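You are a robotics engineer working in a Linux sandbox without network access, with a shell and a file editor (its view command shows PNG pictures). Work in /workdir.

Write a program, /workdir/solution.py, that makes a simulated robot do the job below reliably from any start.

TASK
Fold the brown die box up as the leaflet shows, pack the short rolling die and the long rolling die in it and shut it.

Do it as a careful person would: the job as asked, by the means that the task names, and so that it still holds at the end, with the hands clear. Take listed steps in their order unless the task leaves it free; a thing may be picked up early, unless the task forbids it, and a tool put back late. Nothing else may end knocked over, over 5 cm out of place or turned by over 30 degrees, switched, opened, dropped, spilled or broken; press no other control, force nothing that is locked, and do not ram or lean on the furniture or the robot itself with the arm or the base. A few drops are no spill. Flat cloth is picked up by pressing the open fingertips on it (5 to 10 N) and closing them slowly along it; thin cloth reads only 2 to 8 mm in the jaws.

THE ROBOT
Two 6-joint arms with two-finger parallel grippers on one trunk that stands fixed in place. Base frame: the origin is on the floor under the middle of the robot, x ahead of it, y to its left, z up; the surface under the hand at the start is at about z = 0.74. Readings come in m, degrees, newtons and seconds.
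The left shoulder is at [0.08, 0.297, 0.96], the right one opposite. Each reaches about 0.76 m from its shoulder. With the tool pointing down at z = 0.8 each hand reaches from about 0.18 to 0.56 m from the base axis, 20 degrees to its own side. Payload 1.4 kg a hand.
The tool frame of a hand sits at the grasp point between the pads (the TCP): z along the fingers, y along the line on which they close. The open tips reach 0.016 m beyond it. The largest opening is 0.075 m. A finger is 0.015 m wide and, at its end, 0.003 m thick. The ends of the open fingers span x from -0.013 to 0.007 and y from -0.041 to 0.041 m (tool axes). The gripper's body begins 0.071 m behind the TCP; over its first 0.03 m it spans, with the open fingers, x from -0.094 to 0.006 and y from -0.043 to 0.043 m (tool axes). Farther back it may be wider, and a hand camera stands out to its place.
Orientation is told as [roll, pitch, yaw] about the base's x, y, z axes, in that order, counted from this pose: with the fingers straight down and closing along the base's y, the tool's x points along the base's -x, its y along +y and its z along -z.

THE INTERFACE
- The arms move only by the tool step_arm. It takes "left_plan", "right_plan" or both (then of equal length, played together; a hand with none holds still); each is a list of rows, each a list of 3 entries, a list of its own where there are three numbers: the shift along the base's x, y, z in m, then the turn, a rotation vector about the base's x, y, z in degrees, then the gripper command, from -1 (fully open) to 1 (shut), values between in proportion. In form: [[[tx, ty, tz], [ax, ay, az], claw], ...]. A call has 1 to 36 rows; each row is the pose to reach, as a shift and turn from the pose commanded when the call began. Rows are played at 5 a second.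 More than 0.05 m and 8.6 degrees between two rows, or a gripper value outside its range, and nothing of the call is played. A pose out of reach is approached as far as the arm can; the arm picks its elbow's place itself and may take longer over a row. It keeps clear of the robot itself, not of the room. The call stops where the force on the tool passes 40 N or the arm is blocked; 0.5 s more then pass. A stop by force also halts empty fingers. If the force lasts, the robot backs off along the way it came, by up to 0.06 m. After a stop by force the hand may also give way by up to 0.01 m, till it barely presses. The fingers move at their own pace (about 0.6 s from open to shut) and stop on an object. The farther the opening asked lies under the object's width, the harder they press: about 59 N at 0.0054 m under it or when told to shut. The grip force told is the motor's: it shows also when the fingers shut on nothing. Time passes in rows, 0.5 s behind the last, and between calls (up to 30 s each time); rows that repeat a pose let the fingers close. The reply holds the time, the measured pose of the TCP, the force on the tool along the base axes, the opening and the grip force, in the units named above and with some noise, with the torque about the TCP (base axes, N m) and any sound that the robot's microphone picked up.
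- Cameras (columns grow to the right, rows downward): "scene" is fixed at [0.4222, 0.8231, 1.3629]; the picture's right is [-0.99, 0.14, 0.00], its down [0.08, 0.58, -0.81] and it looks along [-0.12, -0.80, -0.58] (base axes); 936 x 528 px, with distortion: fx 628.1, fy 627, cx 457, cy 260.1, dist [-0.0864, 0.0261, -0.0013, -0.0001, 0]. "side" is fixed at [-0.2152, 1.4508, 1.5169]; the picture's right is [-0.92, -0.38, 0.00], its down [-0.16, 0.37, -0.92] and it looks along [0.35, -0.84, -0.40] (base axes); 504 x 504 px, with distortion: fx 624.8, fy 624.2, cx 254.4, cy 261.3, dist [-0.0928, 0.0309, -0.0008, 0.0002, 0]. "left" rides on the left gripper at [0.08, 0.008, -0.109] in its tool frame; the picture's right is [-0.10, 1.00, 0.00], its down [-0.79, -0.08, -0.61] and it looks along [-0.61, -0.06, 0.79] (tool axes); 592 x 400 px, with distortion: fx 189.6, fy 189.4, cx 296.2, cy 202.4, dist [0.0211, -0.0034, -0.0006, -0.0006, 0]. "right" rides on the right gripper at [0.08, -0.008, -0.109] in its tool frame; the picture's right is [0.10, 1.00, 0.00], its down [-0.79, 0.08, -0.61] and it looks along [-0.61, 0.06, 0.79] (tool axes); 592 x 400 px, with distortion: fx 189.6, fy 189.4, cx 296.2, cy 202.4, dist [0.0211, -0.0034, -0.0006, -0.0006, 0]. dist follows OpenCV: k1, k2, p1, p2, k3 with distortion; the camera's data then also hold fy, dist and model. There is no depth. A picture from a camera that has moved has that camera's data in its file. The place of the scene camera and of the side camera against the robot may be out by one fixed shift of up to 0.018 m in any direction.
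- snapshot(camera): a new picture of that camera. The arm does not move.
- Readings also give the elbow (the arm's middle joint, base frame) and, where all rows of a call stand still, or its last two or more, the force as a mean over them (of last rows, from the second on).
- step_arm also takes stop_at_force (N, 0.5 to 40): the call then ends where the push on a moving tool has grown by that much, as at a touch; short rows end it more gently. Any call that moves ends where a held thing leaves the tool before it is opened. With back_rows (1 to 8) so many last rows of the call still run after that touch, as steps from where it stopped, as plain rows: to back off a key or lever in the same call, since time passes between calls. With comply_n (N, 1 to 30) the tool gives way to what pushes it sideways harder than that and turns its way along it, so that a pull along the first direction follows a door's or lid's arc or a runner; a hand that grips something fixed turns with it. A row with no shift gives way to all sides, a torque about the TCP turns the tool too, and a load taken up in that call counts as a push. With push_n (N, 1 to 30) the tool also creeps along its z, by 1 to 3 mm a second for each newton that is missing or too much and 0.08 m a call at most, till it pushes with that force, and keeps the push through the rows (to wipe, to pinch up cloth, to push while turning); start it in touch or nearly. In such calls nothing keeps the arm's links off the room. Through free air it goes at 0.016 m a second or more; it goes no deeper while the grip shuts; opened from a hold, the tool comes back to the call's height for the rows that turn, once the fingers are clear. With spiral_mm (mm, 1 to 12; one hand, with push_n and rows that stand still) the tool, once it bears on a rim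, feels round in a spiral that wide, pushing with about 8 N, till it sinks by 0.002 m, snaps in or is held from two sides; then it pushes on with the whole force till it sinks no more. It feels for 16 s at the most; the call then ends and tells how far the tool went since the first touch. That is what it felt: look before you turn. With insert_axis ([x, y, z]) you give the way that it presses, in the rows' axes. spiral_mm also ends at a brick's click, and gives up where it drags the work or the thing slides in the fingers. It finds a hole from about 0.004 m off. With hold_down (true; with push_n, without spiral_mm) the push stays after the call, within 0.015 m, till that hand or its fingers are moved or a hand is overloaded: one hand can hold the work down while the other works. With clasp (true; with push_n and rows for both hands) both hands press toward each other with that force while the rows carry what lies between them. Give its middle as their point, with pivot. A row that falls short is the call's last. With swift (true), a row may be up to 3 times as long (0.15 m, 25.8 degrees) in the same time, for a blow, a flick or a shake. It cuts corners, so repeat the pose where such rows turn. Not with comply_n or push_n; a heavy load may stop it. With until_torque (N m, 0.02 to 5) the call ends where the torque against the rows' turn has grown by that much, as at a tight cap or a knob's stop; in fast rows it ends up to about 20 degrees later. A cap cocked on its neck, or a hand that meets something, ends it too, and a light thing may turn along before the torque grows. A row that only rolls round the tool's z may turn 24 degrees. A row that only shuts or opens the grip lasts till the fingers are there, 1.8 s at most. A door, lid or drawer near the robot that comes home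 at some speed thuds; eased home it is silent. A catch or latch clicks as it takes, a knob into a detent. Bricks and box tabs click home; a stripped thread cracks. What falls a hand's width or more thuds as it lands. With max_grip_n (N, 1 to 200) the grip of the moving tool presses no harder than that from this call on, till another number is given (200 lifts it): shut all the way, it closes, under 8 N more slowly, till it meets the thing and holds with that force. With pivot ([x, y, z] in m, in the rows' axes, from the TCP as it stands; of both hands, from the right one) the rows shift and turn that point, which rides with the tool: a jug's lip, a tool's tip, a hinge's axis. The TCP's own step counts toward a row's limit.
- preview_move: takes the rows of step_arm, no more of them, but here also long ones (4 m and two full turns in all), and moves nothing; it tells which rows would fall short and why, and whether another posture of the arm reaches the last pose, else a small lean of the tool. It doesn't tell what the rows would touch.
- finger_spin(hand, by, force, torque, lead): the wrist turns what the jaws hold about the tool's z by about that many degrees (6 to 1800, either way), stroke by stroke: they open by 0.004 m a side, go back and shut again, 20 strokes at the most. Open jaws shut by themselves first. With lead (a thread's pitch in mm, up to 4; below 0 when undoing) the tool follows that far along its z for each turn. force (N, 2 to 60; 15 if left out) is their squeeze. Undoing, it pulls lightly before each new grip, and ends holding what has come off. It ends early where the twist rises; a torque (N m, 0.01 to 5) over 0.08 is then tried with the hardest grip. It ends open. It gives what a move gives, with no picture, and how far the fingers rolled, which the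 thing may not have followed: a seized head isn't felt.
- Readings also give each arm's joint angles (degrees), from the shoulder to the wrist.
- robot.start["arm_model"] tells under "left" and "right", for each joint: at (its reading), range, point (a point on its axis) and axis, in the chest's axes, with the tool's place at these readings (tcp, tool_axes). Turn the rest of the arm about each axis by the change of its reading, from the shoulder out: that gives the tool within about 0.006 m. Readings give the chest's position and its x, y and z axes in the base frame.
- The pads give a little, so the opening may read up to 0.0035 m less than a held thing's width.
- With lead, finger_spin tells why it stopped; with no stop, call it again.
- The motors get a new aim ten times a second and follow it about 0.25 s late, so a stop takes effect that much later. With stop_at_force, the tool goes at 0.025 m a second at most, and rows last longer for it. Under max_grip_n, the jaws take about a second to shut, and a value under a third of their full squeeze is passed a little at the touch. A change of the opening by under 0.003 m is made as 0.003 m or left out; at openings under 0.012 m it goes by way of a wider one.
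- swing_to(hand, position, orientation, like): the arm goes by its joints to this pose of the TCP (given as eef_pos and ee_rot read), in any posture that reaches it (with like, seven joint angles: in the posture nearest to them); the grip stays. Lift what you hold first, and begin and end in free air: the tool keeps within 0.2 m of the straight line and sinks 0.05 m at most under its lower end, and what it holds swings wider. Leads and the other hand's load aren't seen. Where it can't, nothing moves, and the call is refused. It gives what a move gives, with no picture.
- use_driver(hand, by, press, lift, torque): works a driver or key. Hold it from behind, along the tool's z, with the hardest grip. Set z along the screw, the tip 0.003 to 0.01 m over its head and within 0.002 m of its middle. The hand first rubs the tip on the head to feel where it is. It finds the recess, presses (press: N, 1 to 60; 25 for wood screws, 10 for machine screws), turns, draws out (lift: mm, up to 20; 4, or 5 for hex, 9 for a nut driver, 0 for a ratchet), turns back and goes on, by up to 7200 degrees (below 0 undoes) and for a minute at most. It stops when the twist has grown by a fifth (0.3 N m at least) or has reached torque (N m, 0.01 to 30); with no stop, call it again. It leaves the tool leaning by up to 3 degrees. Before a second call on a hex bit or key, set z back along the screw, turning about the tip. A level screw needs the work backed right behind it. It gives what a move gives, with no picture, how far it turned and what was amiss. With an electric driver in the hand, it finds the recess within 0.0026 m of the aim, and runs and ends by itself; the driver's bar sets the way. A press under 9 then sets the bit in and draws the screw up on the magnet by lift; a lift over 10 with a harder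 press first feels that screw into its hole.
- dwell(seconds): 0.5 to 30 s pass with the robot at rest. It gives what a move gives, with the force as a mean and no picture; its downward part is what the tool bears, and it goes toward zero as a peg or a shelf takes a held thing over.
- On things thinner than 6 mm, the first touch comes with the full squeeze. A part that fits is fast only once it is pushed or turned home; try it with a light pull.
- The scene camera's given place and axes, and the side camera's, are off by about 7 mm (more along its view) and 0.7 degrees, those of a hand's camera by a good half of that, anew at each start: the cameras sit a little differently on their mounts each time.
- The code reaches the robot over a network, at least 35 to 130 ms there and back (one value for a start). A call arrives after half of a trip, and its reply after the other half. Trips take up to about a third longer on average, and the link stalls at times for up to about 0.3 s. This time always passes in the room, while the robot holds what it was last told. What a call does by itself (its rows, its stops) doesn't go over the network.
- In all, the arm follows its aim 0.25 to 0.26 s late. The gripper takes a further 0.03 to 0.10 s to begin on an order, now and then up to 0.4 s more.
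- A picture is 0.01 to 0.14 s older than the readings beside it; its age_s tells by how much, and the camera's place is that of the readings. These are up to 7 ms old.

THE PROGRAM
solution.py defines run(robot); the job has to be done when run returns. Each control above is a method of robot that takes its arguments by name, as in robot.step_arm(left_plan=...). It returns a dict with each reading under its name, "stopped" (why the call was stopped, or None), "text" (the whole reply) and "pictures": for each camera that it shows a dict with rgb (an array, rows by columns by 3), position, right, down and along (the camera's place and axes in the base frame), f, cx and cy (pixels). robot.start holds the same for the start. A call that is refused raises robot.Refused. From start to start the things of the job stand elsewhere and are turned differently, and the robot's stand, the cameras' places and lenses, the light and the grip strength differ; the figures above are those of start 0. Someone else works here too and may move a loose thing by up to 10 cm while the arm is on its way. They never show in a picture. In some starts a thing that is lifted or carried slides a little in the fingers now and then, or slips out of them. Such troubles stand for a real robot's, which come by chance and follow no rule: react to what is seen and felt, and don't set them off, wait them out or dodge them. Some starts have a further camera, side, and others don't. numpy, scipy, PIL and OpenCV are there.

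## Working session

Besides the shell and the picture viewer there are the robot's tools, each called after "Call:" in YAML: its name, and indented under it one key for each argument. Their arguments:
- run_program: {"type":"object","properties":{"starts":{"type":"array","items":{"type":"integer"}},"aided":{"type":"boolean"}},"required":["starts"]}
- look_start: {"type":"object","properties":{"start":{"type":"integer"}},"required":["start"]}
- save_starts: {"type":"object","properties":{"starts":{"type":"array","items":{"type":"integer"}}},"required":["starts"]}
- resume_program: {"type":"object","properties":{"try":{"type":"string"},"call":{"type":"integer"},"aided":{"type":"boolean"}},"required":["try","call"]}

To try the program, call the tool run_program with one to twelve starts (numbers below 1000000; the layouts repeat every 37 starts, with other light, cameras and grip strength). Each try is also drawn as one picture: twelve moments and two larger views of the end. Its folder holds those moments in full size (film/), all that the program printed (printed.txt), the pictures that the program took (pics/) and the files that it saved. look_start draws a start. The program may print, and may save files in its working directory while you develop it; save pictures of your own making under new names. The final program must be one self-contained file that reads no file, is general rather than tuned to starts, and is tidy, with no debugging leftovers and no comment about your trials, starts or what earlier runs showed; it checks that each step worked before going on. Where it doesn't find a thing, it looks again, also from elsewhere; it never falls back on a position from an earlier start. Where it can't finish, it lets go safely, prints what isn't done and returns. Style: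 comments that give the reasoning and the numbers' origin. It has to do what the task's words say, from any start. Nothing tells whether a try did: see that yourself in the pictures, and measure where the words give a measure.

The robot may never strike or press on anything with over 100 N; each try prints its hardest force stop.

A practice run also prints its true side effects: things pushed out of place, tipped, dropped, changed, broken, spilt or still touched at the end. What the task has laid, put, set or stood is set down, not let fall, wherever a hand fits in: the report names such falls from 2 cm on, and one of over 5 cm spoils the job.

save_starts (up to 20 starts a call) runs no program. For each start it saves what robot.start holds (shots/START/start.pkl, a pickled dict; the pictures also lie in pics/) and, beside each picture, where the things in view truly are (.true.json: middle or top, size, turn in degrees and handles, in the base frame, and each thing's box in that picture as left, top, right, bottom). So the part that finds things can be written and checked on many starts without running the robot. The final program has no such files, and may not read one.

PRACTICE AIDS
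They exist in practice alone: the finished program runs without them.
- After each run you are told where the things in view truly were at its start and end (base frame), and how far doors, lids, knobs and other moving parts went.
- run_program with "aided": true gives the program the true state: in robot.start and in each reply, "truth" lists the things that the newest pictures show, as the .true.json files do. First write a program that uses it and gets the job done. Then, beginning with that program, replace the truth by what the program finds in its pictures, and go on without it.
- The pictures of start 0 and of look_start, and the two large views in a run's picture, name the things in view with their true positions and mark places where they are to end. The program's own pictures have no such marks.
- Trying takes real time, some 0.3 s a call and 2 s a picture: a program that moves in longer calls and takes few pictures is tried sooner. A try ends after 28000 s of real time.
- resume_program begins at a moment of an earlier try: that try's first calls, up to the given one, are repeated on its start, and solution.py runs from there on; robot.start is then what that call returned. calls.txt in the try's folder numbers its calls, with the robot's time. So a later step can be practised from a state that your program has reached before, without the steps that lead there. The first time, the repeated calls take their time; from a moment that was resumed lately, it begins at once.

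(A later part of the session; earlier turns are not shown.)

```bash
cd /workdir && cat src/40_eyes.py src/50_bench.py src/20_shapes.py
```

```text
# ---------------------------------------------------------------------- eyes

Sighting = namedtuple("Sighting", "arm q pose weight place")


class Eyes:
    """Takes pictures, and uses the flat blank as a target to learn how the arms and cameras truly sit."""

    def __init__(self, robot):
        self.robot = robot
        self.scene = np.zeros(6)    # the scene camera's error
        self.told = Picture(robot.link.start["pictures"]["scene"])
        self.told = self.told.p, self.told.C
        self.sightings = []         # camera poses in the blank's frame
        self.places = []            # where the blank lay for them: x, y, yaw

    def take(self, arm=None):
        """A picture from this arm's camera, else from the scene camera."""
        name = arm.name if arm else "scene"
        picture = Picture(self.robot.link.snapshot(camera=name)["pictures"][name])
        if arm:
            R = picture.C @ arm.mount[1].T
            picture.arm, picture.q = arm, arm.settled(joints(arm.side, picture.p - R @ arm.mount[0], R))
            arm.nudge = np.zeros(3)
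            arm.renew()
        picture.place(self.pose(arm, picture.q))
        return picture

    def pose(self, arm, q):
        return arm.camera(q) if arm else displaced(self.told, self.scene)

    def sight(self, picture, blank):
        """Note the camera's pose against the flat blank; False if the blank is not clearly seen."""
        arm = picture.arm
        error = picture.tip_error() if arm and arm.gap > OPEN - 1 else None
        if error is not None:
            arm.tip_errors.append(error)
        seen = search([picture], blank, blank.state["yaw"] + np.arange(-8, 9, 4), 70)
        result = fit([picture], seen, {}, (15, 4), (16, 10, 6, 4, 3, 2, 2))
        if result.points < 90 or result.strays > 0.18 * result.points:
            return False
        frame = seen.frame
        back = np.kron(np.eye(2), frame.R)
        self.sightings.append(Sighting(arm, picture.q, (frame.local(picture.p), frame.R.T @ picture.C),
                                       back.T @ result.weight @ back, len(self.places) - 1))
        return True

    def calibrate(self):
        """Find the joint zeros, shifts and skews that explain all sightings; gives the blank's last place."""
        arms = self.robot.arms
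        whiten = []
        for s in self.sightings:
            # Besides the picture's own doubt, a hand is about 1.2 mm and 0.2 degrees off from pose to pose.
            scatter = np.repeat((1.2, 0.2) if s.arm else (0.2, 0.02), 3)
            whiten.append(np.linalg.inv(np.linalg.cholesky(np.linalg.inv(s.weight) + np.diag(scatter ** 2))))

        def misses(x):
            self.scene, self.places = x[24:30], list(x[30:].reshape(-1, 3))
            out = [self.scene / np.repeat((12, 0.7), 3)]
            for arm, e in zip(arms, x[:24].reshape(2, 12)):
                arm.zero, arm.shift, arm.skew, arm.nudge = e[:6], e[6:9], e[9:], np.zeros(3)
                # The errors in the sizes that the robot's description gives: degrees in the wrist, yet only
                # some millimetres at the hand.
                home = joints(arm.side, vec(350, 250 * arm.side, 900), rpy())
                out += [arm.zero / vec(1, 1, 1, 2.5, 2.5, 2.5), arm.skew / 0.4,
                        (chain(arm.side, home + arm.zero)[2] + arm.shift - chain(arm.side, home)[2]) / 5]
            for s, W in zip(self.sightings, whiten):
                frame, (p, C) = Frame(*self.places[s.place]), self.pose(s.arm, s.q)
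                out.append(W @ displacement(s.pose, (frame.local(p), frame.R.T @ C)))
            return np.concatenate(out)

        x = np.concatenate([np.r_[arm.zero, arm.shift, arm.skew] for arm in arms] + [self.scene] + self.places)
        best = least_squares(misses, x + 1e-3, loss="soft_l1", f_scale=2, x_scale="jac", ftol=1e-4)
        misses(best.x)
        for arm in arms:
            arm.renew()
        return Box(*self.places[-1])
# ------------------------------------------------------- looking and holding

# Where both hands reach all round the box: its lid points to the left, its front wall to the right hand.
BENCH = Frame(390, 0, 90)
ASTRAY = 25     # so far the box may be from where it was thought to be without a new approach


def spoke(side, angle):
    """The way that a panel points if it lay flat toward this side and is raised by the angle."""
    return vec(0, side * cos(angle), sin(angle))


class Handling(Robot):
    """Keeps track of the box, and holds and carries it."""

    def __init__(self, link):
        super().__init__(link)
        self.box = None
        self.noted = set()      # the creases that may have been folded by now
        self.holder = None      # the arm that keeps the box in place
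        self.load = None        # the arm that carries a die, and the aim at which it took it

    @property
    def bench(self):
        """The box's frame, turned by quarter turns so that x points ahead and y to the left."""
        frame = self.box.frame
        return frame.sub(0, 0, -90 * round(frame.yaw / 90))

    def angle(self, crease):
        return self.box.state[crease]

    def note(self, changes):
        self.box = self.box.but(changes)
        self.noted.update(changes)

    def look(self, *arms, bent=()):
        """Bring the box's place and the creases in `bent` up to date; gives how far the place was off.
        If it is not clear from where the hands are, the free ones go where they see all of it."""
        off = self.locate(arms, bent, loose=self.holder is None)
        if off is None:
            places = [(arm, arm.aim) for arm in self.arms if arm is not self.holder]
            self.travel(*[(arm, arm.lookout._replace(gap=aim.gap)) for arm, aim in places], height=self.overhead())
            off = self.locate([arm for arm, _ in places], bent, loose=True)
            expect(off is not None, "the box is not seen clearly")
            if off < ASTRAY:
                self.travel(*places, height=self.overhead())
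        return off

    def locate(self, arms, bent, loose):
        """One look; gives None if it is unclear. Creases that hang on each other are given together, as a tuple."""
        pictures = [self.eyes.take(arm) for arm in (*arms, None)]
        groups, before = [(group,) if isinstance(group, str) else group for group in bent], self.box.frame
        free = {"x": 6, "y": 6, "yaw": 2, **{name: 10 for group in groups for name in group}}

        def score(box):
            return sum(picture.score(box) for picture in pictures)

        def refine(box, reaches=(12, 8, 5, 3, 2, 2)):
            own = [copy.copy(picture) for picture in pictures]
            return fit(own, box, {**{name: 1.5 for name in box.state}, **free}, (1.5, 0.25), reaches), own

        # Fitting edges only finds what is within some 10 mm. Anything further off has to show in the areas,
        # by more cells than blur and shade account for. The guess that then explains the most edges wins.
        guesses = [self.box]
        for reach, turns in [(130, np.arange(-45, 46, 5)), (25, np.arange(-4, 5, 2))] * loose:
            trial = search(pictures, guesses[-1], guesses[-1].state["yaw"] + turns, reach)
            guesses += [trial] * (score(trial) > 1.06 * score(guesses[-1]))
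        for group in groups:
            # Card in front of card does not show, so an untouched panel is only sought near flat. And seen
            # edge-on, two creases can stand in for each other, so the runners-up are fitted too.
            ranges = [range(0, 111 if name in self.noted else 21, 10) for name in group]
            trials = sorted((guesses[-1].but(dict(zip(group, each))) for each in itertools.product(*ranges)), key=score)
            guesses += [trial for trial in trials[-len(group) ** 2:] if score(trial) > score(guesses[-1]) + 60]
        fits = [refine(self.box, (5, 3, 2, 2)), *map(refine, guesses)]
        result, corrected = max((pair for pair in fits if pair[0].points >= fits[0][0].points),
                                key=lambda pair: pair[0].points - 2 * pair[0].strays)
        if result.points < 80 or result.strays > 0.4 * result.points:
            return None
        self.note({name: result.thing.state[name] for name in free})
        for picture, true in zip(pictures[:-1], corrected):
            picture.arm.nudge = displacement((picture.p, picture.C), (true.p, true.C))[:3]
            picture.arm.renew()
        return apart(self.box.frame, before) + 2 * abs(wrap(self.box.state["yaw"] - before.yaw))

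    def approach(self, goals, height=90, bent=()):
        """Bring hands near the box and look; if it is no longer where it was, follow it.
        goals: a function that gives (arm, aim) pairs for the box as it then stands."""
        for _ in range(3):
            moves = goals()
            self.travel(*moves, height=height)
            if self.look(*[arm for arm, _ in moves], bent=bent) < ASTRAY:
                return
        raise Trouble("the box does not stay in its place")

    def look_round(self, bent):
        """Look from the front and from behind: a panel that is edge-on to one camera shows its face to the other."""
        self.approach(lambda: [(arm, arm.lookout) for arm in self.arms], height=max(150, self.overhead()), bent=bent)

    def overhead(self):
        """A height at which the fingertips pass over the box, or over the dies if it is flat."""
        return max(90, np.vstack(self.box.solids())[:, 2].max() - TABLE + 40) if self.box else 200

    def withdraw(self, *arms):
        away = [(arm, arm.rest) for arm in arms if apart(arm.aim, arm.rest) > 20]
        if away:
            self.travel(*away, height=self.overhead())

    def pressing(self, x, y, R, force=20):
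        """Shut fingertips on the card. 20 N give it 7 N of friction on the table; much more would bend a leaning
        wrist so far that the robot takes the arm for blocked."""
        return self.bench.aim((x, y, CARD), R, force=(0, 0, -force))

    def press(self, arm, aim):
        self.move((arm, up(aim, max(10, arm.aim.p[2] - aim.p[2])), up(aim, 10), up(aim, 0), aim), step=12)
        self.holder = arm

    def release(self):
        """The hand that holds the box lets go and rises clear of the walls."""
        arm, self.holder = self.holder, None
        if arm is not None and arm.gap < 1:
            self.move((arm, up(arm.aim, 0), up(arm.aim, 8), drawn(arm.aim, 100)), step=15)
        elif arm is not None:
            loose = up(arm.aim, 0)._replace(gap=30)
            self.move((arm, up(arm.aim, 0), loose, loose, up(drawn(loose, 50), 10)), step=10)

    def clamp(self, arm, *aims, thick=CARD, step=12):
        """Go through the aims and shut the fingers on card at the last. The pads give about 1 mm."""
        shut = aims[-1]._replace(gap=0)
        self.move((arm, *aims, shut, shut), step=step)
        self.check_grip(arm, thick)

    @staticmethod
    def check_grip(arm, thick=CARD):
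        expect(thick - 2.2 < arm.gap < thick + 2, "the %s hand holds %.1f mm, not %.0f" % (arm.name, arm.gap, thick))

    def clamp_side(self, arm):
        """Take the side that ends up far from the robot, leaning the tool the way that the arm reaches."""
        def at(depth):
            return self.box.grip("right side", (10 * arm.side, -HALF_V - WALL + depth, 0),
                                 90 + 25 * arm.side, -arm.side, 40)

        self.approach(lambda: [(arm, arm.raised(up(at(26), 72), 0))])
        self.clamp(arm, up(at(26), 45), at(26))
        self.holder = arm

    def clamp_front(self):
        """The right hand takes the locked front wall, which is stiff enough to steer the whole box by."""
        def at(depth):
            return self.box.grip("front", (-HALF_U - WALL + depth, 5, 3.4), -18, 1, 35)

        if self.holder is not self.right:
            self.approach(lambda: [(self.right, at(-35))], height=self.overhead())
            self.clamp(self.right, at(-20), at(32), thick=9.8, step=10)
            self.move((self.right, self.right.aim._replace(force=vec(0, 0, -6))))
            self.release()
            self.holder = self.right
            self.withdraw(self.left)

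    def carry(self, goal):
        """The hand that has the box clamped takes it there, just off the table."""
        arm, start, gap = self.holder, self.box.frame, self.holder.gap
        if apart(start, goal) < 8 and abs(wrap(goal.yaw - start.yaw)) < 3:
            return
        self.move((arm, *[up(start.ride(arm.aim, frame), 2) for frame in start.toward(goal, 12)],
                   start.ride(arm.aim, goal)), step=12)
        self.box = self.box.at(goal)
        expect(abs(arm.gap - gap) < 1.2, "the box has slipped from the fingers")

    def lay(self, arm, aim):
        """Set down the die in this hand. A hard grip springs wide open, so it is eased first."""
        loose = aim._replace(gap=Die.WIDTH + 5)
        self.move((arm, up(aim, 6), aim), step=8)
        self.move((arm, aim), max_grip_n=6)
        self.move((arm, loose, loose, up(loose, 20), up(loose, 70)), step=8)
        self.move((arm, arm.aim), max_grip_n=200)
        self.load = None

    def back_off(self):
        """Let go of everything and bring the hands to rest, from wherever a failed step has left them."""
        def free(arm):
            if self.load and self.load[0] is arm and abs(arm.gap - Die.WIDTH) < 5:
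                self.travel((arm, up(self.load[1], 30)), height=self.overhead())
                self.lay(*self.load)
            elif arm is self.holder:
                self.release()
            else:
                loose = up(arm.aim, 0)._replace(gap=min(arm.gap + 20, OPEN) if arm.gap > 1 else 0)
                self.move((arm, loose, loose), step=12)
                if arm.inverse(drawn(loose, 50)) is not None:
                    self.move((arm, drawn(loose, 50)), step=12)

        def rise(arm):
            self.travel((arm, arm.raised(arm.aim, self.overhead())), height=self.overhead())

        def rest(arm):
            if arm.lost:
                self.regain(arm)
            self.withdraw(arm)
            self.move((arm, arm.aim), max_grip_n=200)

        for arm in sorted(self.arms, key=lambda arm: arm is self.holder):
            for part in free, rise, rest:
                try:
                    part(arm)
                except Trouble as trouble:
                    print("While backing off:", trouble)
        self.holder = self.load = None
# -------------------------------------------------------------------- shapes

# The blank, measured flat: u runs from the middle of the base toward the lid,
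# v to the left of that. The card is 3 mm thick and folds about its mid-plane.
CARD = 3.0
HALF_U, HALF_V = 56.5, 76.5     # the base, from its middle to its creases
WALL = 53.2                     # height of the walls, and half the length of a side
Panel = namedtuple("Panel", "parent crease way outlines")


def both_halves(*points):
    return list(points) + [(u, -v) for u, v in points]


def panels():
    """Each panel: what it hangs on, a point of its crease, the way it points when flat, convex outlines."""
    tabs = [[(u, s * v) for u in (-160, -168.5) for v in (26.5, 57.5)] for s in (1, -1)]
    wing = (114.5, 72), (118.6, 86.8), (130, 98.3), (145, 108.7), (163, 117.8), (186, 117.8), (204, 72)
    ear = (53.2, 79.5), (111.7, 79.5), (111.7, 118.4), (92, 127.7), (53.2, 127.8)
    table = {
        "base": Panel(None, None, None, [both_halves((-HALF_U, HALF_V), (HALF_U, HALF_V))]),
        "front": Panel("base", (-HALF_U, 0), (-1, 0), [both_halves((-HALF_U, 78), (-109.7, 78))]),
        "top": Panel("front", (-109.7, 0), (-1, 0), [both_halves((-109.7, 74.5), (-116.5, 74.5))]),
        "inner": Panel("top", (-116.5, 0), (-1, 0), [both_halves((-116.5, 74.5), (-165.6, 70.8))] + tabs),
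        "back": Panel("base", (HALF_U, 0), (1, 0), [both_halves((HALF_U, 76), (109.7, 76))]),
        "lid": Panel("back", (109.7, 0), (1, 0), [both_halves((109.7, 72), (212.5, 72))]),
        "flap": Panel("lid", (212.5, 0), (1, 0), [both_halves((212.5, 68.5), (256, 56.8))])}
    for name, s in SIDE.items():
        table[name + " side"] = Panel("base", (0, s * HALF_V), (0, s),
                                      [[(u, s * v) for u in (-WALL, WALL) for v in (HALF_V, HALF_V + WALL)]])
        table[name + " wing"] = Panel("lid", (0, s * 72), (0, s), [[(u, s * v) for u, v in wing]])
        for end, e in ("front", -1), ("back", 1):
            table["%s %s ear" % (name, end)] = Panel(name + " side", (e * WALL, 0), (e, 0),
                                                     [[(e * u, s * v) for u, v in ear]])
    return table


PANELS = panels()
SIDES = "left side", "right side"


class Thing:
    """Something that stands on the table; `state` holds x, y, yaw and whatever else shapes it."""

    def __init__(self, **state):
        self.state = state

    @property
    def frame(self):
        return Frame(self.state["x"], self.state["y"], self.state["yaw"])

    def but(self, changes):
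        other = copy.copy(self)
        other.state = {**self.state, **changes}
        return other

    def at(self, frame):
        return self.but({"x": frame.p[0], "y": frame.p[1], "yaw": frame.yaw})


class Box(Thing):
    """The blank in any state of folding: its state also holds each crease's angle (0: flat)."""

    def __init__(self, x, y, yaw):
        super().__init__(x=x, y=y, yaw=yaw, **{name: 0.0 for name in PANELS if name != "base"})

    def poses(self):
        """For each panel the turn and shift that take its flat (u, v, 0) into the room."""
        frame = self.frame
        poses = {"base": (frame.R, frame.world((0, 0, CARD / 2)))}
        for name, panel in list(PANELS.items())[1:]:
            R, t = poses[panel.parent]
            du, dv = panel.way
            folded = R @ (rot("x", dv * self.state[name]) if dv else rot("y", -du * self.state[name]))
            poses[name] = folded, t + (R - folded) @ vec(*panel.crease, 0)
        return poses

    SLABS = [(name, np.array([(u, v, w) for u, v in outline for w in (-CARD / 2, CARD / 2)]))
             for name, panel in PANELS.items() for outline in panel.outlines]

    def solids(self):
        poses = self.poses()
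        return [corners @ poses[name][0].T + poses[name][1] for name, corners in self.SLABS]

    def grip(self, name, point, way, camera, gap=0.0):
        """An aim with a finger on either face of a panel. The point (u, v, w) and the way that the fingers point
        are those of the flat blank; `camera` is 1 for the hand's camera to the left of that way, else -1."""
        R, t = self.poses()[name]
        z, x = rot("z", way)[:, 0], camera * rot("z", way)[:, 1]
        return Pose(t, R).aim(point, np.array([x, np.cross(z, x), z]).T, gap)


class Die(Thing):
    WIDTH, HEIGHT = 28.0, 16.0

    def __init__(self, x, y, yaw, length):
        super().__init__(x=x, y=y, yaw=yaw, length=length)

    def length(self):
        return self.state["length"]

    def solids(self):
        return [self.frame.world([(u * self.length() / 2, v * self.WIDTH / 2, w)
                                  for u in (-1, 1) for v in (-1, 1) for w in (0, self.HEIGHT)])]
```

```bash
cd /workdir && ls runs/066_start142 && cat lg.sh && sh lg.sh 066_start142 | head -80
```

```text
calls.txt
cams.pkl
film
film.png
log.txt
pics
printed.txt
rec.pkl
solution.py
sed -n "/${2:-curled}/,\$p" runs/$1/log.txt | cut -c1-160 | awk '/^ +tips/{sub(/^ +/,""); printf "   %s", $0; next}{printf "\n%s", $0}' | grep -v "travel:2 $\|rest:4 $"; echo
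```

```bash
cd /workdir && cat src/dev.py && cat inj.py && cat mk.py
```

```text
# ---- development layer
import pickle,sys,re,time,zlib,builtins
LOG=open('log.txt','w')
def log(*a): builtins.print(*[np.round(x,1).tolist() if isinstance(x,(np.ndarray,float)) else x for x in a],file=LOG,flush=True)
def print(*a): log('!!',*a); builtins.print(*a)
SH={'left side':'Ls','right side':'Rs','left front ear':'Lf','right front ear':'Rf','left back ear':'Lb','right back ear':'Rb','front wall':'F','wall top':'T','inner wall':'I','back wall':'B','lid':'Lid','left lid wing':'Lw','right lid wing':'Rw','lid flap':'Fl'}
MINE={k.replace('lid ','').replace(' wall','').replace('wall ',''):v for k,v in SH.items()}
def dump(job):
    P=lambda a: tuple(a) if isinstance(a,Aim) else a
    return pickle.dumps(dict(arms=[{k:P(v) for k,v in a.__dict__.items()} for a in job.arms],scene=job.eyes.scene,box=job.box and job.box.state,
        holder=job.holder and job.holder.name,dies=[d.state for d in job.dies],free=None if job.free is None else zlib.compress(job.free.tobytes()),
        place=job.place and (*job.place.p[:2],job.place.yaw),sightings=[(s.arm and s.arm.name,*s[1:]) for s in job.eyes.sightings],places=job.eyes.places,extra={k:v for k,v in job.__dict__.items() if k in('heard','noted')}))
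def caller():
    f=sys._getframe(2); names=[]
    while f:
        if f.f_code.co_name not in('call','send','play','<lambda>','move','wait','take','<listcomp>','strive','work','go','run','traced','timed','<module>','look','locate','approach','step','wrapped'): names.append(f.f_code.co_name+':'+str(f.f_lineno-f.f_code.co_firstlineno))
        if f.f_code.co_name=='work': break
        f=f.f_back
    return names[0] if names else '?'
class Link:
    """logs every call"""
    def __init__(s,r): s.r=r; s.start=r.start; s.n=0; s.th={}; s.job=None; s.step=None; s.prev={}; s.note(r.start); s.Refused=r.Refused; s.out=open('rec.pkl','wb'); s.dry=type(r).__name__=='Fake'; s.last=None
    def note(s,r):
        for t in r.get('truth',[]): s.th[t['name']]=t
        s.fresh={t['name'] for t in r.get('truth',[])}
    def ang(s,k): return s.th['brown die box '+{v:k for k,v in SH.items()}[k]]['now']
    def box(s):
        b=s.th['brown die box']; return Box(b['centre'][0]*1000,b['centre'][1]*1000,b['yaw']+90).but({m:s.ang(v) for m,v in MINE.items() if 'brown die box '+{v:k for k,v in SH.items()}[v] in s.th})
    def state(s,full=False):
        if 'brown die box' not in s.th: return ''
        b=s.th['brown die box']; now={v:(round(s.ang(v)),) for k,v in SH.items() if 'brown die box '+k in s.th}
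        now['@']=(*np.round(np.array(b['centre'])*1000-[0,0,741]),wrap(b['yaw']+90),b['tilt'])
        for k in('short','long'):
            d=s.th.get(k+' rolling die')
            if d: now[k]=(*np.round(np.array(d['centre'])*1000-[0,0,748]),(d['yaw']+90)%180-90,d['tilt'])
        ch={k:v for k,v in now.items() if full or abs(np.array(v)-s.prev.get(k,0)).max()>1.6}; s.prev.update(ch)
        return ' '.join(k+'='+','.join('%d'%round(x) for x in v) for k,v in ch.items())
    def errors(s,B):
        if 'brown die box' not in s.th: return ' '.join('%s=%.0f'%(MINE.get(k,k),v) for k,v in B.state.items() if abs(v)>3)
        T=s.box().state; return ' '.join('%s%+.0f'%(MINE.get(k,k),wrap(B.state[k]-T[k])) for k in B.state if abs(wrap(B.state[k]-T[k]))>(2.5 if k in('x','y','yaw') else 4.5))
    def flush(s):
        if s.last: s.last['job']=dump(s.job); s.last['step']=s.step; pickle.dump(s.last,s.out); s.out.flush(); s.last=None
    def __getattr__(s,name):
        def call(**k):
            s.flush(); tag=caller()
            r=getattr(s.r,name)(**k); s.n+=1; s.note(r); b=s.job
            e=dict(n=s.n,name=name,tag=tag,th=dict(s.th),fresh=s.fresh,r={k:v for k,v in r.items() if k not in('pictures','text','truth')})
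            if name=='snapshot': e['cam']=k['camera']; e['pic']={**r['pictures'][k['camera']],'rgb':None}
            elif name!='preview_move':
                o=[]
                for a in b.arms:
                    a.read(r)
                    if a.name+'_plan' in k:
                        d=np.round(a.where().p-a.aim.p)
                        if abs(d).max()>3.5 and len(k[a.name+'_plan'])<36: o.append('%s%d,%d,%d'%(a.name[0],*d))
                        if .7<a.gap<72 and abs(a.gap-a.aim.gap)>1.5 and len(k[a.name+'_plan'])<36: o.append('g%.1f'%a.gap)
                x=[l.replace('; the commanded pose is now the measured one','').replace('stopped in ','')[:130] for l in r['text'].split('\n') if l and not re.match('(left|right)(_| joints)|chest|t:|truth|stops so',l)]
                log(s.n,tag,*o,s.state(),*x)
            s.last=e
            return r
        return call
def setup(robot):
    global STATE
    L=Link(robot)
    if STATE: STATE=STATE[0][1] if L.dry else min(STATE,key=lambda s:abs(s[0]-np.r_[robot.start['t']/1000,robot.start['left_eef_pos'],robot.start['right_eef_pos']]).sum())[1]
    if STATE: L.start={**robot.start,'pictures':pickle.loads(STATE)[3]}
    for p in L.start['pictures'].values(): p.setdefault('rgb',np.zeros((9,9,3),np.uint8))
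    j=L.job=Job(L); first=0
    if STATE:
        L.n,th,d,_,first=pickle.loads(STATE); L.th={**th,**L.th}; d=pickle.loads(d); A={a.name:a for a in j.arms}
        for a,e in zip(j.arms,d['arms']): a.__dict__.update({k:v for k,v in e.items() if k not in('rest','lookout')}); a.aim=Aim(*a.aim); a.command=Aim(*a.command) if len(a.command)==4 else Aim(*a.command,a.aim.gap,np.zeros(3))
        j.eyes.scene=d['scene']; j.box=Box(0,0,0).but(d['box']); j.holder=A.get(d['holder']); j.dies=[Die(0,0,0,0).but(v) for v in d['dies']]
        j.free=np.frombuffer(zlib.decompress(d['free']),np.uint8).reshape(GRID.shape[:2]); j.place=Frame(*d['place']); j.eyes.places=d['places']; j.eyes.sightings=[Sighting(A.get(s[0]),*s[1:]) for s in d['sightings']]; j.__dict__.update(d['extra'])
    else: pickle.dump({c:{k:v for k,v in p.items() if k!='rgb'} for c,p in robot.start['pictures'].items()},open('cams.pkl','wb'))
    return L,j,first
_play=Robot.play
def play(s,rows,**k): s.link.flush(); _play(s,rows,**k)
Robot.play=play
_fit=fit; FITS=[]
def fit(*a,**k): r=_fit(*a,**k); FITS.append(r); return r
_look=Handling.locate
def look(s,a,bent,loose):
    n=len(FITS)
    try: return _look(s,a,bent,loose)
    finally:
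        f=max([f for f in FITS[n:] if f.points>=FITS[n].points],key=lambda f:f.points-2*f.strays,default=None)
        if f: log('   look %d/%d'%(f.points,f.strays)+''.join('*%d/%d'%(g.points,g.strays) for g in FITS[n:] if len(FITS)-n>2),s.link.errors(s.box),*[x.name[0]+str(x.nudge.round().astype(int).tolist()).replace(' ','') for x in a if abs(x.nudge).max()>2])
Handling.locate=look
_survey=Preparing.survey
def survey(s,views):
    n=len(FITS)
    try: return _survey(s,views)
    finally: log('   survey',*['%d/%d'%(f.points,f.strays) for f in FITS[n:]],s.link.errors(s.box),*[len(a.tip_errors) for a in s.arms])
Preparing.survey=survey
_follow=Preparing.follow
def follow(s,die,arm):
    r=_follow(s,die,arm); log('   die',die_error(s.link,die)); return r
Preparing.follow=follow
def die_error(L,die):
    T=[t for n,t in L.th.items() if 'rolling' in n]
    if not T: return die.frame.p[:2].round().tolist()
    t=min(T,key=lambda t:np.linalg.norm(np.array(t['centre'][:2])*1000-die.frame.p[:2]))
    return '%s %+d,%+d %+d L%d'%(t['name'][:5],*(die.frame.p[:2]-np.array(t['centre'][:2])*1000).round(),(die.state['yaw']-t['yaw']+90)%180-90,die.state['length'])
class Stop(Exception): pass
def run(robot):
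    L,j,first=setup(robot); fails=[0]
    if L.dry: robot.patch(globals(),L,j)
    def wrapped(i,what,f):
        def step():
            L.step=i; L.flush(); L.step=None; log('#',i,what,'t=%d'%j.reply['t'])
            try: f()
            except Trouble as e:
                fails[0]+=1
                if fails[0]>FAILS: log('!! STOP',e); L.snapshot(camera='scene'); raise Stop(e)
                raise
            if i==0: log('   dies',*[die_error(L,d) for d in j.dies],'place',j.place.p[:2],j.place.yaw)
        return what,step
    try:
        u=j.work([wrapped(i,*s) for i,s in enumerate(j.steps())][first:LAST+1]); L.step=None if u else LAST+1; log('END',u,L.state(True))
    except Stop: pass
    finally: L.flush()
SPLIT={}; SNAP={}
_send=Robot.send
def send(s,poses,options):
    tag=caller_of(); n=SPLIT.get(tag,SPLIT.get(tag.split(':')[0],36))
    r=_send(s,{a:r[:n] for a,r in poses.items()},options)
    if n<36:
        log('      at',*[(a.name[0],s.bench.local(a.where().p).round().astype(int).tolist(),round(a.gap)) for a in poses])
        for c in SNAP.get(tag,()): s.link.snapshot(camera=c)
    return r
def caller_of(): return caller()
Robot.send=send

_curl=Folding.curl_front
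def curl(s): _curl(s); log('   curled',s.link.state(True)[20:70]); s.link.snapshot(camera='right'); s.link.snapshot(camera='scene')
Folding.curl_front=curl
INJ={(0.41, -0.001): [(13, 'note', 'left wing'), (19, 'abort', 3)], (0.399, 0.059): [(14, 'note', 'right wing'), (17, 'drop', 3)], (0.461, -0.006): [(15, 'note', 'flap'), (18, 'drop', 3)], (0.47, 0.061): [(13, 'abort', 13), (18, 'shift', 0)], (0.478, 0.135): [(4, 'abort', 8), (15, 'abort', 5)], (0.418, 0.135): [(6, 'abort', 6), (19, 'flap', 0)], (0.363, 0.276): [(9, 'abort', 5), (12, 'abort', 7)], (0.405, -0.054): [(9, 'abort', 7), (17, 'drop', 4)], (0.354, 0.157): [(5, 'shift', 0), (10, 'abort', 6), (14, 'skip', 13)], (0.447, 0.03): [(6, 'shift', 0), (9, 'abort2', 5), (19, 'shift', 0)], (0.398, -0.016): [(9, 'shift', 0), (16, 'abort', 7), (19, 'abort', 12)], (0.524, 0.133): []}

CUR=dict(step=None,faults=[],grips=0,job=None)
def fault(kind,arg=None):
    for f in CUR['faults']:
        if f[0]==CUR['step'] and f[1]==kind and (arg is None or f[2]==arg): CUR['faults'].remove(f); log('** inject',f); return f
_steps=Job.steps
def steps(s):
    CUR['job']=s; th=s.link.th.get('brown die box')
    if th: CUR['faults']=list(INJ[min(INJ,key=lambda c:abs(np.array(c)-th['centre'][:2]).sum())])
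    def w(i,f):
        def g():
            CUR['step']=i; CUR['grips']=0
            if fault('shift'): s.box=s.box.at(Frame(s.box.state['x']-35,s.box.state['y']+70,s.box.state['yaw']+15))
            f()
        return g
    return [(n,w(i,f)) for i,(n,f) in enumerate(_steps(s))]
Job.steps=steps
_wait=Robot.wait
def wait(s,seconds):
    if fault('abort',seconds): raise Trouble('injected')
    f=fault('abort2',seconds)
    if f: CUR['faults'].append((f[0],'abort',f[2]))
    if not fault('skip',seconds): _wait(s,seconds)
Robot.wait=wait
_approach=Handling.approach
def approach(s,goals,height=90,bent=()):
    _approach(s,goals,height,bent)
    for b in bent:
        if isinstance(b,str) and fault('note',b): s.note({b:100})
Handling.approach=approach
_check=Handling.check_grip
def check_grip(arm,thick=CARD):
    if thick>20:
        CUR['grips']+=1
        if fault('drop',CUR['grips']):
            j=CUR['job']; a=arm.aim; j.move((arm,a._replace(gap=36),a._replace(gap=36),a._replace(gap=36),a,a,a))
    _check(arm,thick)
Handling.check_grip=staticmethod(check_grip)
_lid_to=Job.lid_to
def lid_to(s,lid,most,ahead):
    if lid==62 and fault('flap'): raise Trouble('injected')
    return _lid_to(s,lid,most,ahead)
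Job.lid_to=lid_to
"""python3 mk.py [last=N] [fails=N] [RUN_startN STEP] [extra.py] | final"""
import sys,pickle,glob,re,os
def recs(r):
    d=sorted(glob.glob('/workdir/runs/%s*'%(r if '_' in r else '%03d_'%int(r))))[0]; f=open(d+'/rec.pkl','rb'); o=[]
    try:
        while 1: o.append(pickle.load(f))
    except EOFError: return d,o
if __name__=='__main__':
    opt=dict(last=99,fails=2); opt.update({a.split('=')[0]:int(a.split('=')[1]) for a in sys.argv[1:] if '=' in a})
    extra=[a for a in sys.argv[1:] if a.endswith('.py')]; pos=[a for a in sys.argv[1:] if '=' not in a and not a.endswith('.py')]
    core='\n\n'.join(open(f).read() for f in sorted(glob.glob('src/[0-9]*.py'))); st=None
    if pos==['final']: open('solution.py','w').write(core); sys.exit()
    for run,step in zip(pos[::2],pos[1::2]):
        step,_,new=step.partition(':'); step,_,k=step.partition('.'); d,rec=recs(run); r=[r for r in rec if r['step']==int(step)][int(k or 0)]; q=[x['r'] for x in rec if x['n']<=r['n'] and 'left_eef_pos' in x['r']][-1]
        cams=pickle.load(open(sorted(glob.glob('runs/*_start'+d.split('start')[1]+'/cams.pkl'))[-1],'rb'))
        st=(st or [])+[([q['t']/1000,*q['left_eef_pos'],*q['right_eef_pos']],pickle.dumps((r['n'],r['th'],r['job'],cams,int(new or step))))]; print(d,'call',r['n'],r['tag'],r['name'])
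    open('solution.py','w').write('STATE=%r; LAST=%d; FAILS=%d\n'%(st,opt['last'],opt['fails'])+core+''.join('\n\n'+open(f).read() for f in ['src/dev.py']+extra))
```

```bash
cd /workdir && cut -c1-150 runs/066_start142/log.txt | head -90; ls runs | grep -E "start(31|68|105|142)$"
```

```text
# 0 find the blank and the dies t=0
1 travel:2 r1,-5,1 @=363,276,0,93,0 short=205,410,0,-43,0 long=330,-37,0,23,0
5 travel:2 
7 travel:2 l-5,-2,-4 
9 travel:2 
11 travel:2 
12 travel:2 
14 travel:2 r-1,-1,-4 
16 travel:2 
18 travel:2 
   survey 199/7 163/5 163/21 148/1 220/4 63/16 280/0 x+4 3 2
   dies short +4,+3 +0 L63 long  -5,-10 -1 L73 place [395.0, 40.0] 180
# 1 move the short die aside t=32
20 travel:2 
   die short +3,+2 +1 L63
22 travel:2 l-4,0,-2 
23 clamp:3 l-5,-1,-2 g27.6 short=204,408,0,-42,0
24 pick:25 l6,0,-1 g27.6 short=217,408,31,-42,2
25 travel:2 l4,-2,-8 g27.6 short=308,100,18,-1,2
26 lay:3 l7,-1,2 g27.6 short=311,100,3,0,2
27 lay:4 l7,-1,2 g28.1 
28 lay:5 short=311,97,2,1,9
29 lay:6 
# 2 move the long die aside t=56
30 travel:2 
31 travel:2 
   die long  +2,+4 +0 L73
33 travel:2 
34 clamp:3 g27.6 
35 pick:25 r-1,-1,-5 g27.6 long=332,-38,27,23,0
36 travel:2 r-6,-4,-19 g27.6 long=535,-266,10,0,1
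37 lay:3 r-3,0,-4 g27.6 long=539,-264,0,0,1
38 lay:4 r-3,0,-4 g28.1 
39 lay:5 
40 lay:6 
# 3 lay the blank straight t=81
41 travel:2 
   look 512/6 x+3 y+5
45 travel:2 
46 straighten:21 @=358,149,0,131,0 short=419,-26,3,21,10
47 straighten:21 @=364,69,1,157,0 short=494,-63,3,39,10
48 travel:2 r-5,2,1 
   look 446/25*33/16*446/25*439/41 x+4 l[2,-4,0] r[2,2,3]
52 travel:2 
53 straighten:21 @=378,43,1,174,0 short=537,-51,2,37,9
54 travel:2 
   look 417/49*417/53*417/49*417/57 y+3 r[1,1,3]
61 travel:2 
63 travel:2 
65 travel:2 
67 travel:2 
69 travel:2 
70 travel:2 r-6,-1,-5 
72 travel:2 
74 travel:2 
76 travel:2 
78 travel:2 
   survey 150/1 138/8 142/3 138/6 172/3 138/3 173/2 108/5 209/2 y+3 6 6
# 4 fold up the first side t=166
80 travel:2 r-4,2,-2 
   look 434/11 y+3 l[0,1,-2]
84 press:1 
85 prise:21 
86 prise:22 r-1,4,3 
87 prise:24 l-1,-1,4 Rs=50
88 prise:26 
89 prise:27 Rs=26
   look 226/10 x+3 y+5
92 fold_side:12 
93 fold_side:13 l-1,1,7 Rs=138 Rf=-6 Rb=-6
94 fold_side:15 Rf=-9 Rb=-9
95 fold_side:16 Rs=82 Rf=-1 Rb=-1
96 release:4 
   look 408/5*408/5*406/7*404/6 y+3 l[0,0,-2]
# 5 fold up the second side t=218
100 travel:2 
   look 364/4  l[0,0,-3]
104 press:1 l0,0,5 
105 prise:21 r-4,-1,-2 
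106 prise:22 l0,0,4 r-5,-2,-2 
107 prise:24 r13,39,12 Ls=8 short=538,-52,2,35,9
108 prise:26 
109 prise:27 l0,-1,5 
   look 186/8*186/8*185/10*185/9 
112 prise:21 
113 prise:22 l0,0,4 Ls=6
114 prise:24 r5,23,5 Ls=77
115 prise:26 
116 prise:27 l0,-1,5 Ls=37
   look 149/8*149/8*148/8*148/9 
047_start31
053_start31
054_start31
062_start105
066_start142
```

View /workdir/runs/066_start142/film.png

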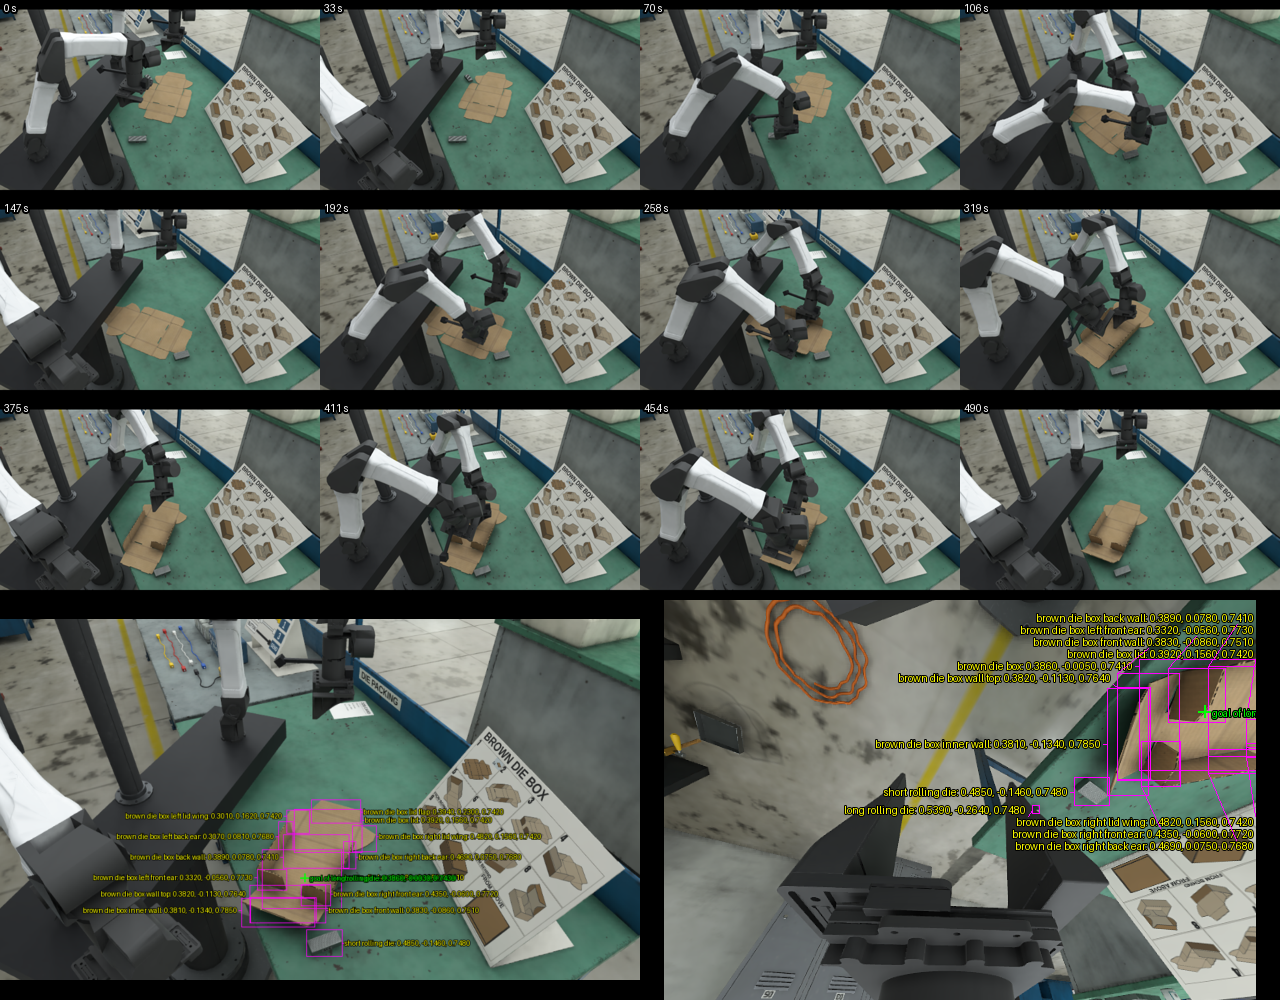

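```bash
cd /workdir && cat lib.py && sed -n 1,60p src/30_sight.py && grep -n "short=" runs/054_start31/log.txt | head -8 | cut -c1-150; grep -n "short=" runs/053_start31/log.txt | head -8 | cut -c1-150; grep -i "short" runs/062_start105/printed.txt | head
```

```text
import glob,pickle,sys
exec(''.join(open(f).read()+'\n' for f in sorted(glob.glob('/workdir/src/[0-9]*.py'))))
SH={'left side':'Ls','right side':'Rs','left front ear':'Lf','right front ear':'Rf','left back ear':'Lb','right back ear':'Rb','front wall':'F','wall top':'T','inner wall':'I','back wall':'B','lid':'Lid','left lid wing':'Lw','right lid wing':'Rw','lid flap':'Fl'}
MINE={k:k.replace('lid ','').replace(' wall','').replace('wall ','') for k in SH}
import mk
def recs(r):
    d,o=mk.recs(r)
    for e in o:
        if 'pic' in e:
            f=glob.glob(d+'/pics/*_%s.png'%e['cam']); k=[x for x in o if x.get('cam')==e['cam']].index(e) if 0 else [x['n'] for x in o if x.get('cam')==e['cam']].index(e['n'])
            f=[x for x in sorted(f) if '/000_' not in x]; f=f[len(f)-sum(x.get('cam')==e['cam'] for x in o):]
            e['file']=f[k]; e['pic']['rgb']=cv2.imread(f[k])[...,::-1].copy()
    return o
def truebox(th):
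    b=th['brown die box']; B=Box(b['centre'][0]*1000,b['centre'][1]*1000,b['yaw']+90)
    return B.but({m:th['brown die box '+k]['now'] for k,m in MINE.items() if 'brown die box '+k in th})
def draw(data,P,thing,S=2,reach=2):
    im=cv2.resize(data['rgb'][...,::-1].copy(),None,fx=S,fy=S,interpolation=cv2.INTER_CUBIC)
    w,_=P.outline(thing)
    for x in P.project(w@np.vstack(thing.solids())): cv2.circle(im,tuple(((x+.5)*S-.5).round().astype(int).tolist()),1,(0,0,255),-1)
    for x in P.edges(thing,reach)[2]: cv2.circle(im,tuple(((x+.5)*S-.5).round().astype(int).tolist()),1,(255,255,0),-1)
    return im
# --------------------------------------------------------------------- sight

LEVELS = np.arange(256.0)
LIGHT = np.where(LEVELS < 11, LEVELS / 3295, ((LEVELS / 255 + 0.055) / 1.055) ** 2.4)   # of each level, by sRGB
GREEN = vec(-0.8, -0.35)    # the table's tint without a cast: the logarithms of its red and blue over its green


def balanced(rgb):
    """A camera's colour cast can make steel, or even the table, look like card. But it shifts all tints alike,
    and any picture holds much of two that lie a known step apart: the table's green and the robot's grey."""
    light = LIGHT[cv2.resize(rgb, None, fx=0.25, fy=0.25, interpolation=cv2.INTER_AREA)].reshape(-1, 3) + 1e-4
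    tints, step = np.log(light[:, ::2] / light[:, 1:2]), 0.05
    bins = np.arange(-4, 4, step)
    counts = cv2.GaussianBlur(np.histogram2d(*tints.T, (bins, bins))[0], (0, 0), 1.5)
    pairs = counts * np.roll(counts, np.round(GREEN / step).astype(int), (0, 1))
    peak = bins[list(np.unravel_index(pairs.argmax(), pairs.shape))] + step / 2
    table = np.median(np.vstack([peak, tints[abs(tints - peak).max(1) < 0.15]]), axis=0)
    r, g, b = (np.interp(LIGHT * gain, LIGHT, LEVELS)[rgb[..., i]]
               for i, gain in enumerate(np.insert(np.exp(GREEN - table), 1, 1)))
    # Where red was burnt out, blue still tells card from grey.
    r = np.maximum(r, (rgb[..., 0] > 250) * g * np.where(b < 0.79 * g, 1.17, 0.97))
    return np.dstack([r, g, b]).astype(np.float32)


class Picture:
    """One picture, sorted by colour into table, card and the rest."""

    def __init__(self, data):
        self.p = 1000 * np.array(data["position"])
        self.C = np.array([data["right"], data["down"], data["along"]]).T
        self.K = np.array([[data["f"], 0, data["cx"]], [0, data.get("fy", data["f"]), data["cy"]], [0, 0, 1]])
        self.dist = np.array(data.get("dist", np.zeros(5)), float)
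        self.arm = self.q = self.plan = None
        rgb = balanced(np.ascontiguousarray(data["rgb"], np.uint8)) + 1
        self.light = cv2.GaussianBlur(rgb[..., 1], (0, 0), 0.5)
        # Zero on card and on its dark cut edges alike, and linear, so that blur does not shift an edge.
        self.green = cv2.GaussianBlur(rgb[..., 1] - 0.87 * rgb[..., 0], (0, 0), 0.7)
        r, g, b = np.moveaxis(cv2.GaussianBlur(rgb, (0, 0), 0.9), 2, 0)
        hue, warmth = (g - r) / (g + r), (g - b) / (g + b)
        # The table's hue is about 0.2, that of grey things 0 and that of card -0.07; card lacks blue.
        self.table = ((hue > 0.1) & (warmth > -0.02) & (g > 30)).astype(np.float32)
        self.card = ((hue < -0.02) & (hue > -0.2) & (warmth > 0.07) & (warmth < 0.3) & (g > 40)).astype(np.float32)

    def place(self, pose):
        (self.p, self.C), self.plan = pose, None

    def project(self, points, pose=None):
        p, C = pose or (self.p, self.C)
        d = (points - p) @ C
        x, y = np.moveaxis(np.clip(d[..., :2] / np.maximum(d[..., 2:], 1e-3), -2.2, 2.2), -1, 0)
        k1, k2, p1, p2, _ = self.dist
        r2 = x * x + y * y
        k = 1 + r2 * (k1 + r2 * k2)
        return np.stack([x * k + 2 * p1 * x * y + p2 * (r2 + 2 * x * x),
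                         y * k + 2 * p2 * x * y + p1 * (r2 + 2 * y * y)], -1) * self.K.diagonal()[:2] + self.K[:2, 2]

    @staticmethod
    def sample(layer, pixels):
        return map_coordinates(layer, [pixels[..., 1], pixels[..., 0]], order=1, cval=0.0)

2:1 travel:2 @=363,276,0,93,0 short=205,410,0,-43,0 long=330,-37,0,23,0
17:23 clamp:3 l-4,0,-2 g27.7 short=204,408,0,-43,0
18:24 pick:25 l5,1,-2 g27.7 short=215,408,31,-43,2
19:25 travel:2 l3,0,-8 g27.7 short=308,102,17,0,2
20:26 lay:3 l4,0,3 g27.7 short=307,102,3,0,1
22:28 lay:5 short=306,100,3,-3,11
40:46 straighten:21 @=359,136,0,133,0 short=422,-37,3,18,11
41:47 straighten:21 l2,4,-1 @=369,63,1,159,0 short=494,-67,3,7,10
2:1 travel:2 @=363,276,0,93,0 short=205,410,0,-43,0 long=330,-37,0,23,0
17:23 clamp:3 g27.7 short=204,408,0,-43,0
18:24 pick:25 l6,0,-2 g27.7 short=214,408,31,-43,2
19:25 travel:2 l7,3,-7 g27.7 short=334,420,18,1,2
20:26 lay:3 g27.7 short=328,418,3,0,1
40:46 straighten:21 @=362,139,0,134,0 short=241,229,3,38,0
41:47 straighten:21 @=371,63,1,161,0 short=221,89,3,65,0
45:53 straighten:21 @=387,42,0,177,0 short=236,26,3,81,0
```

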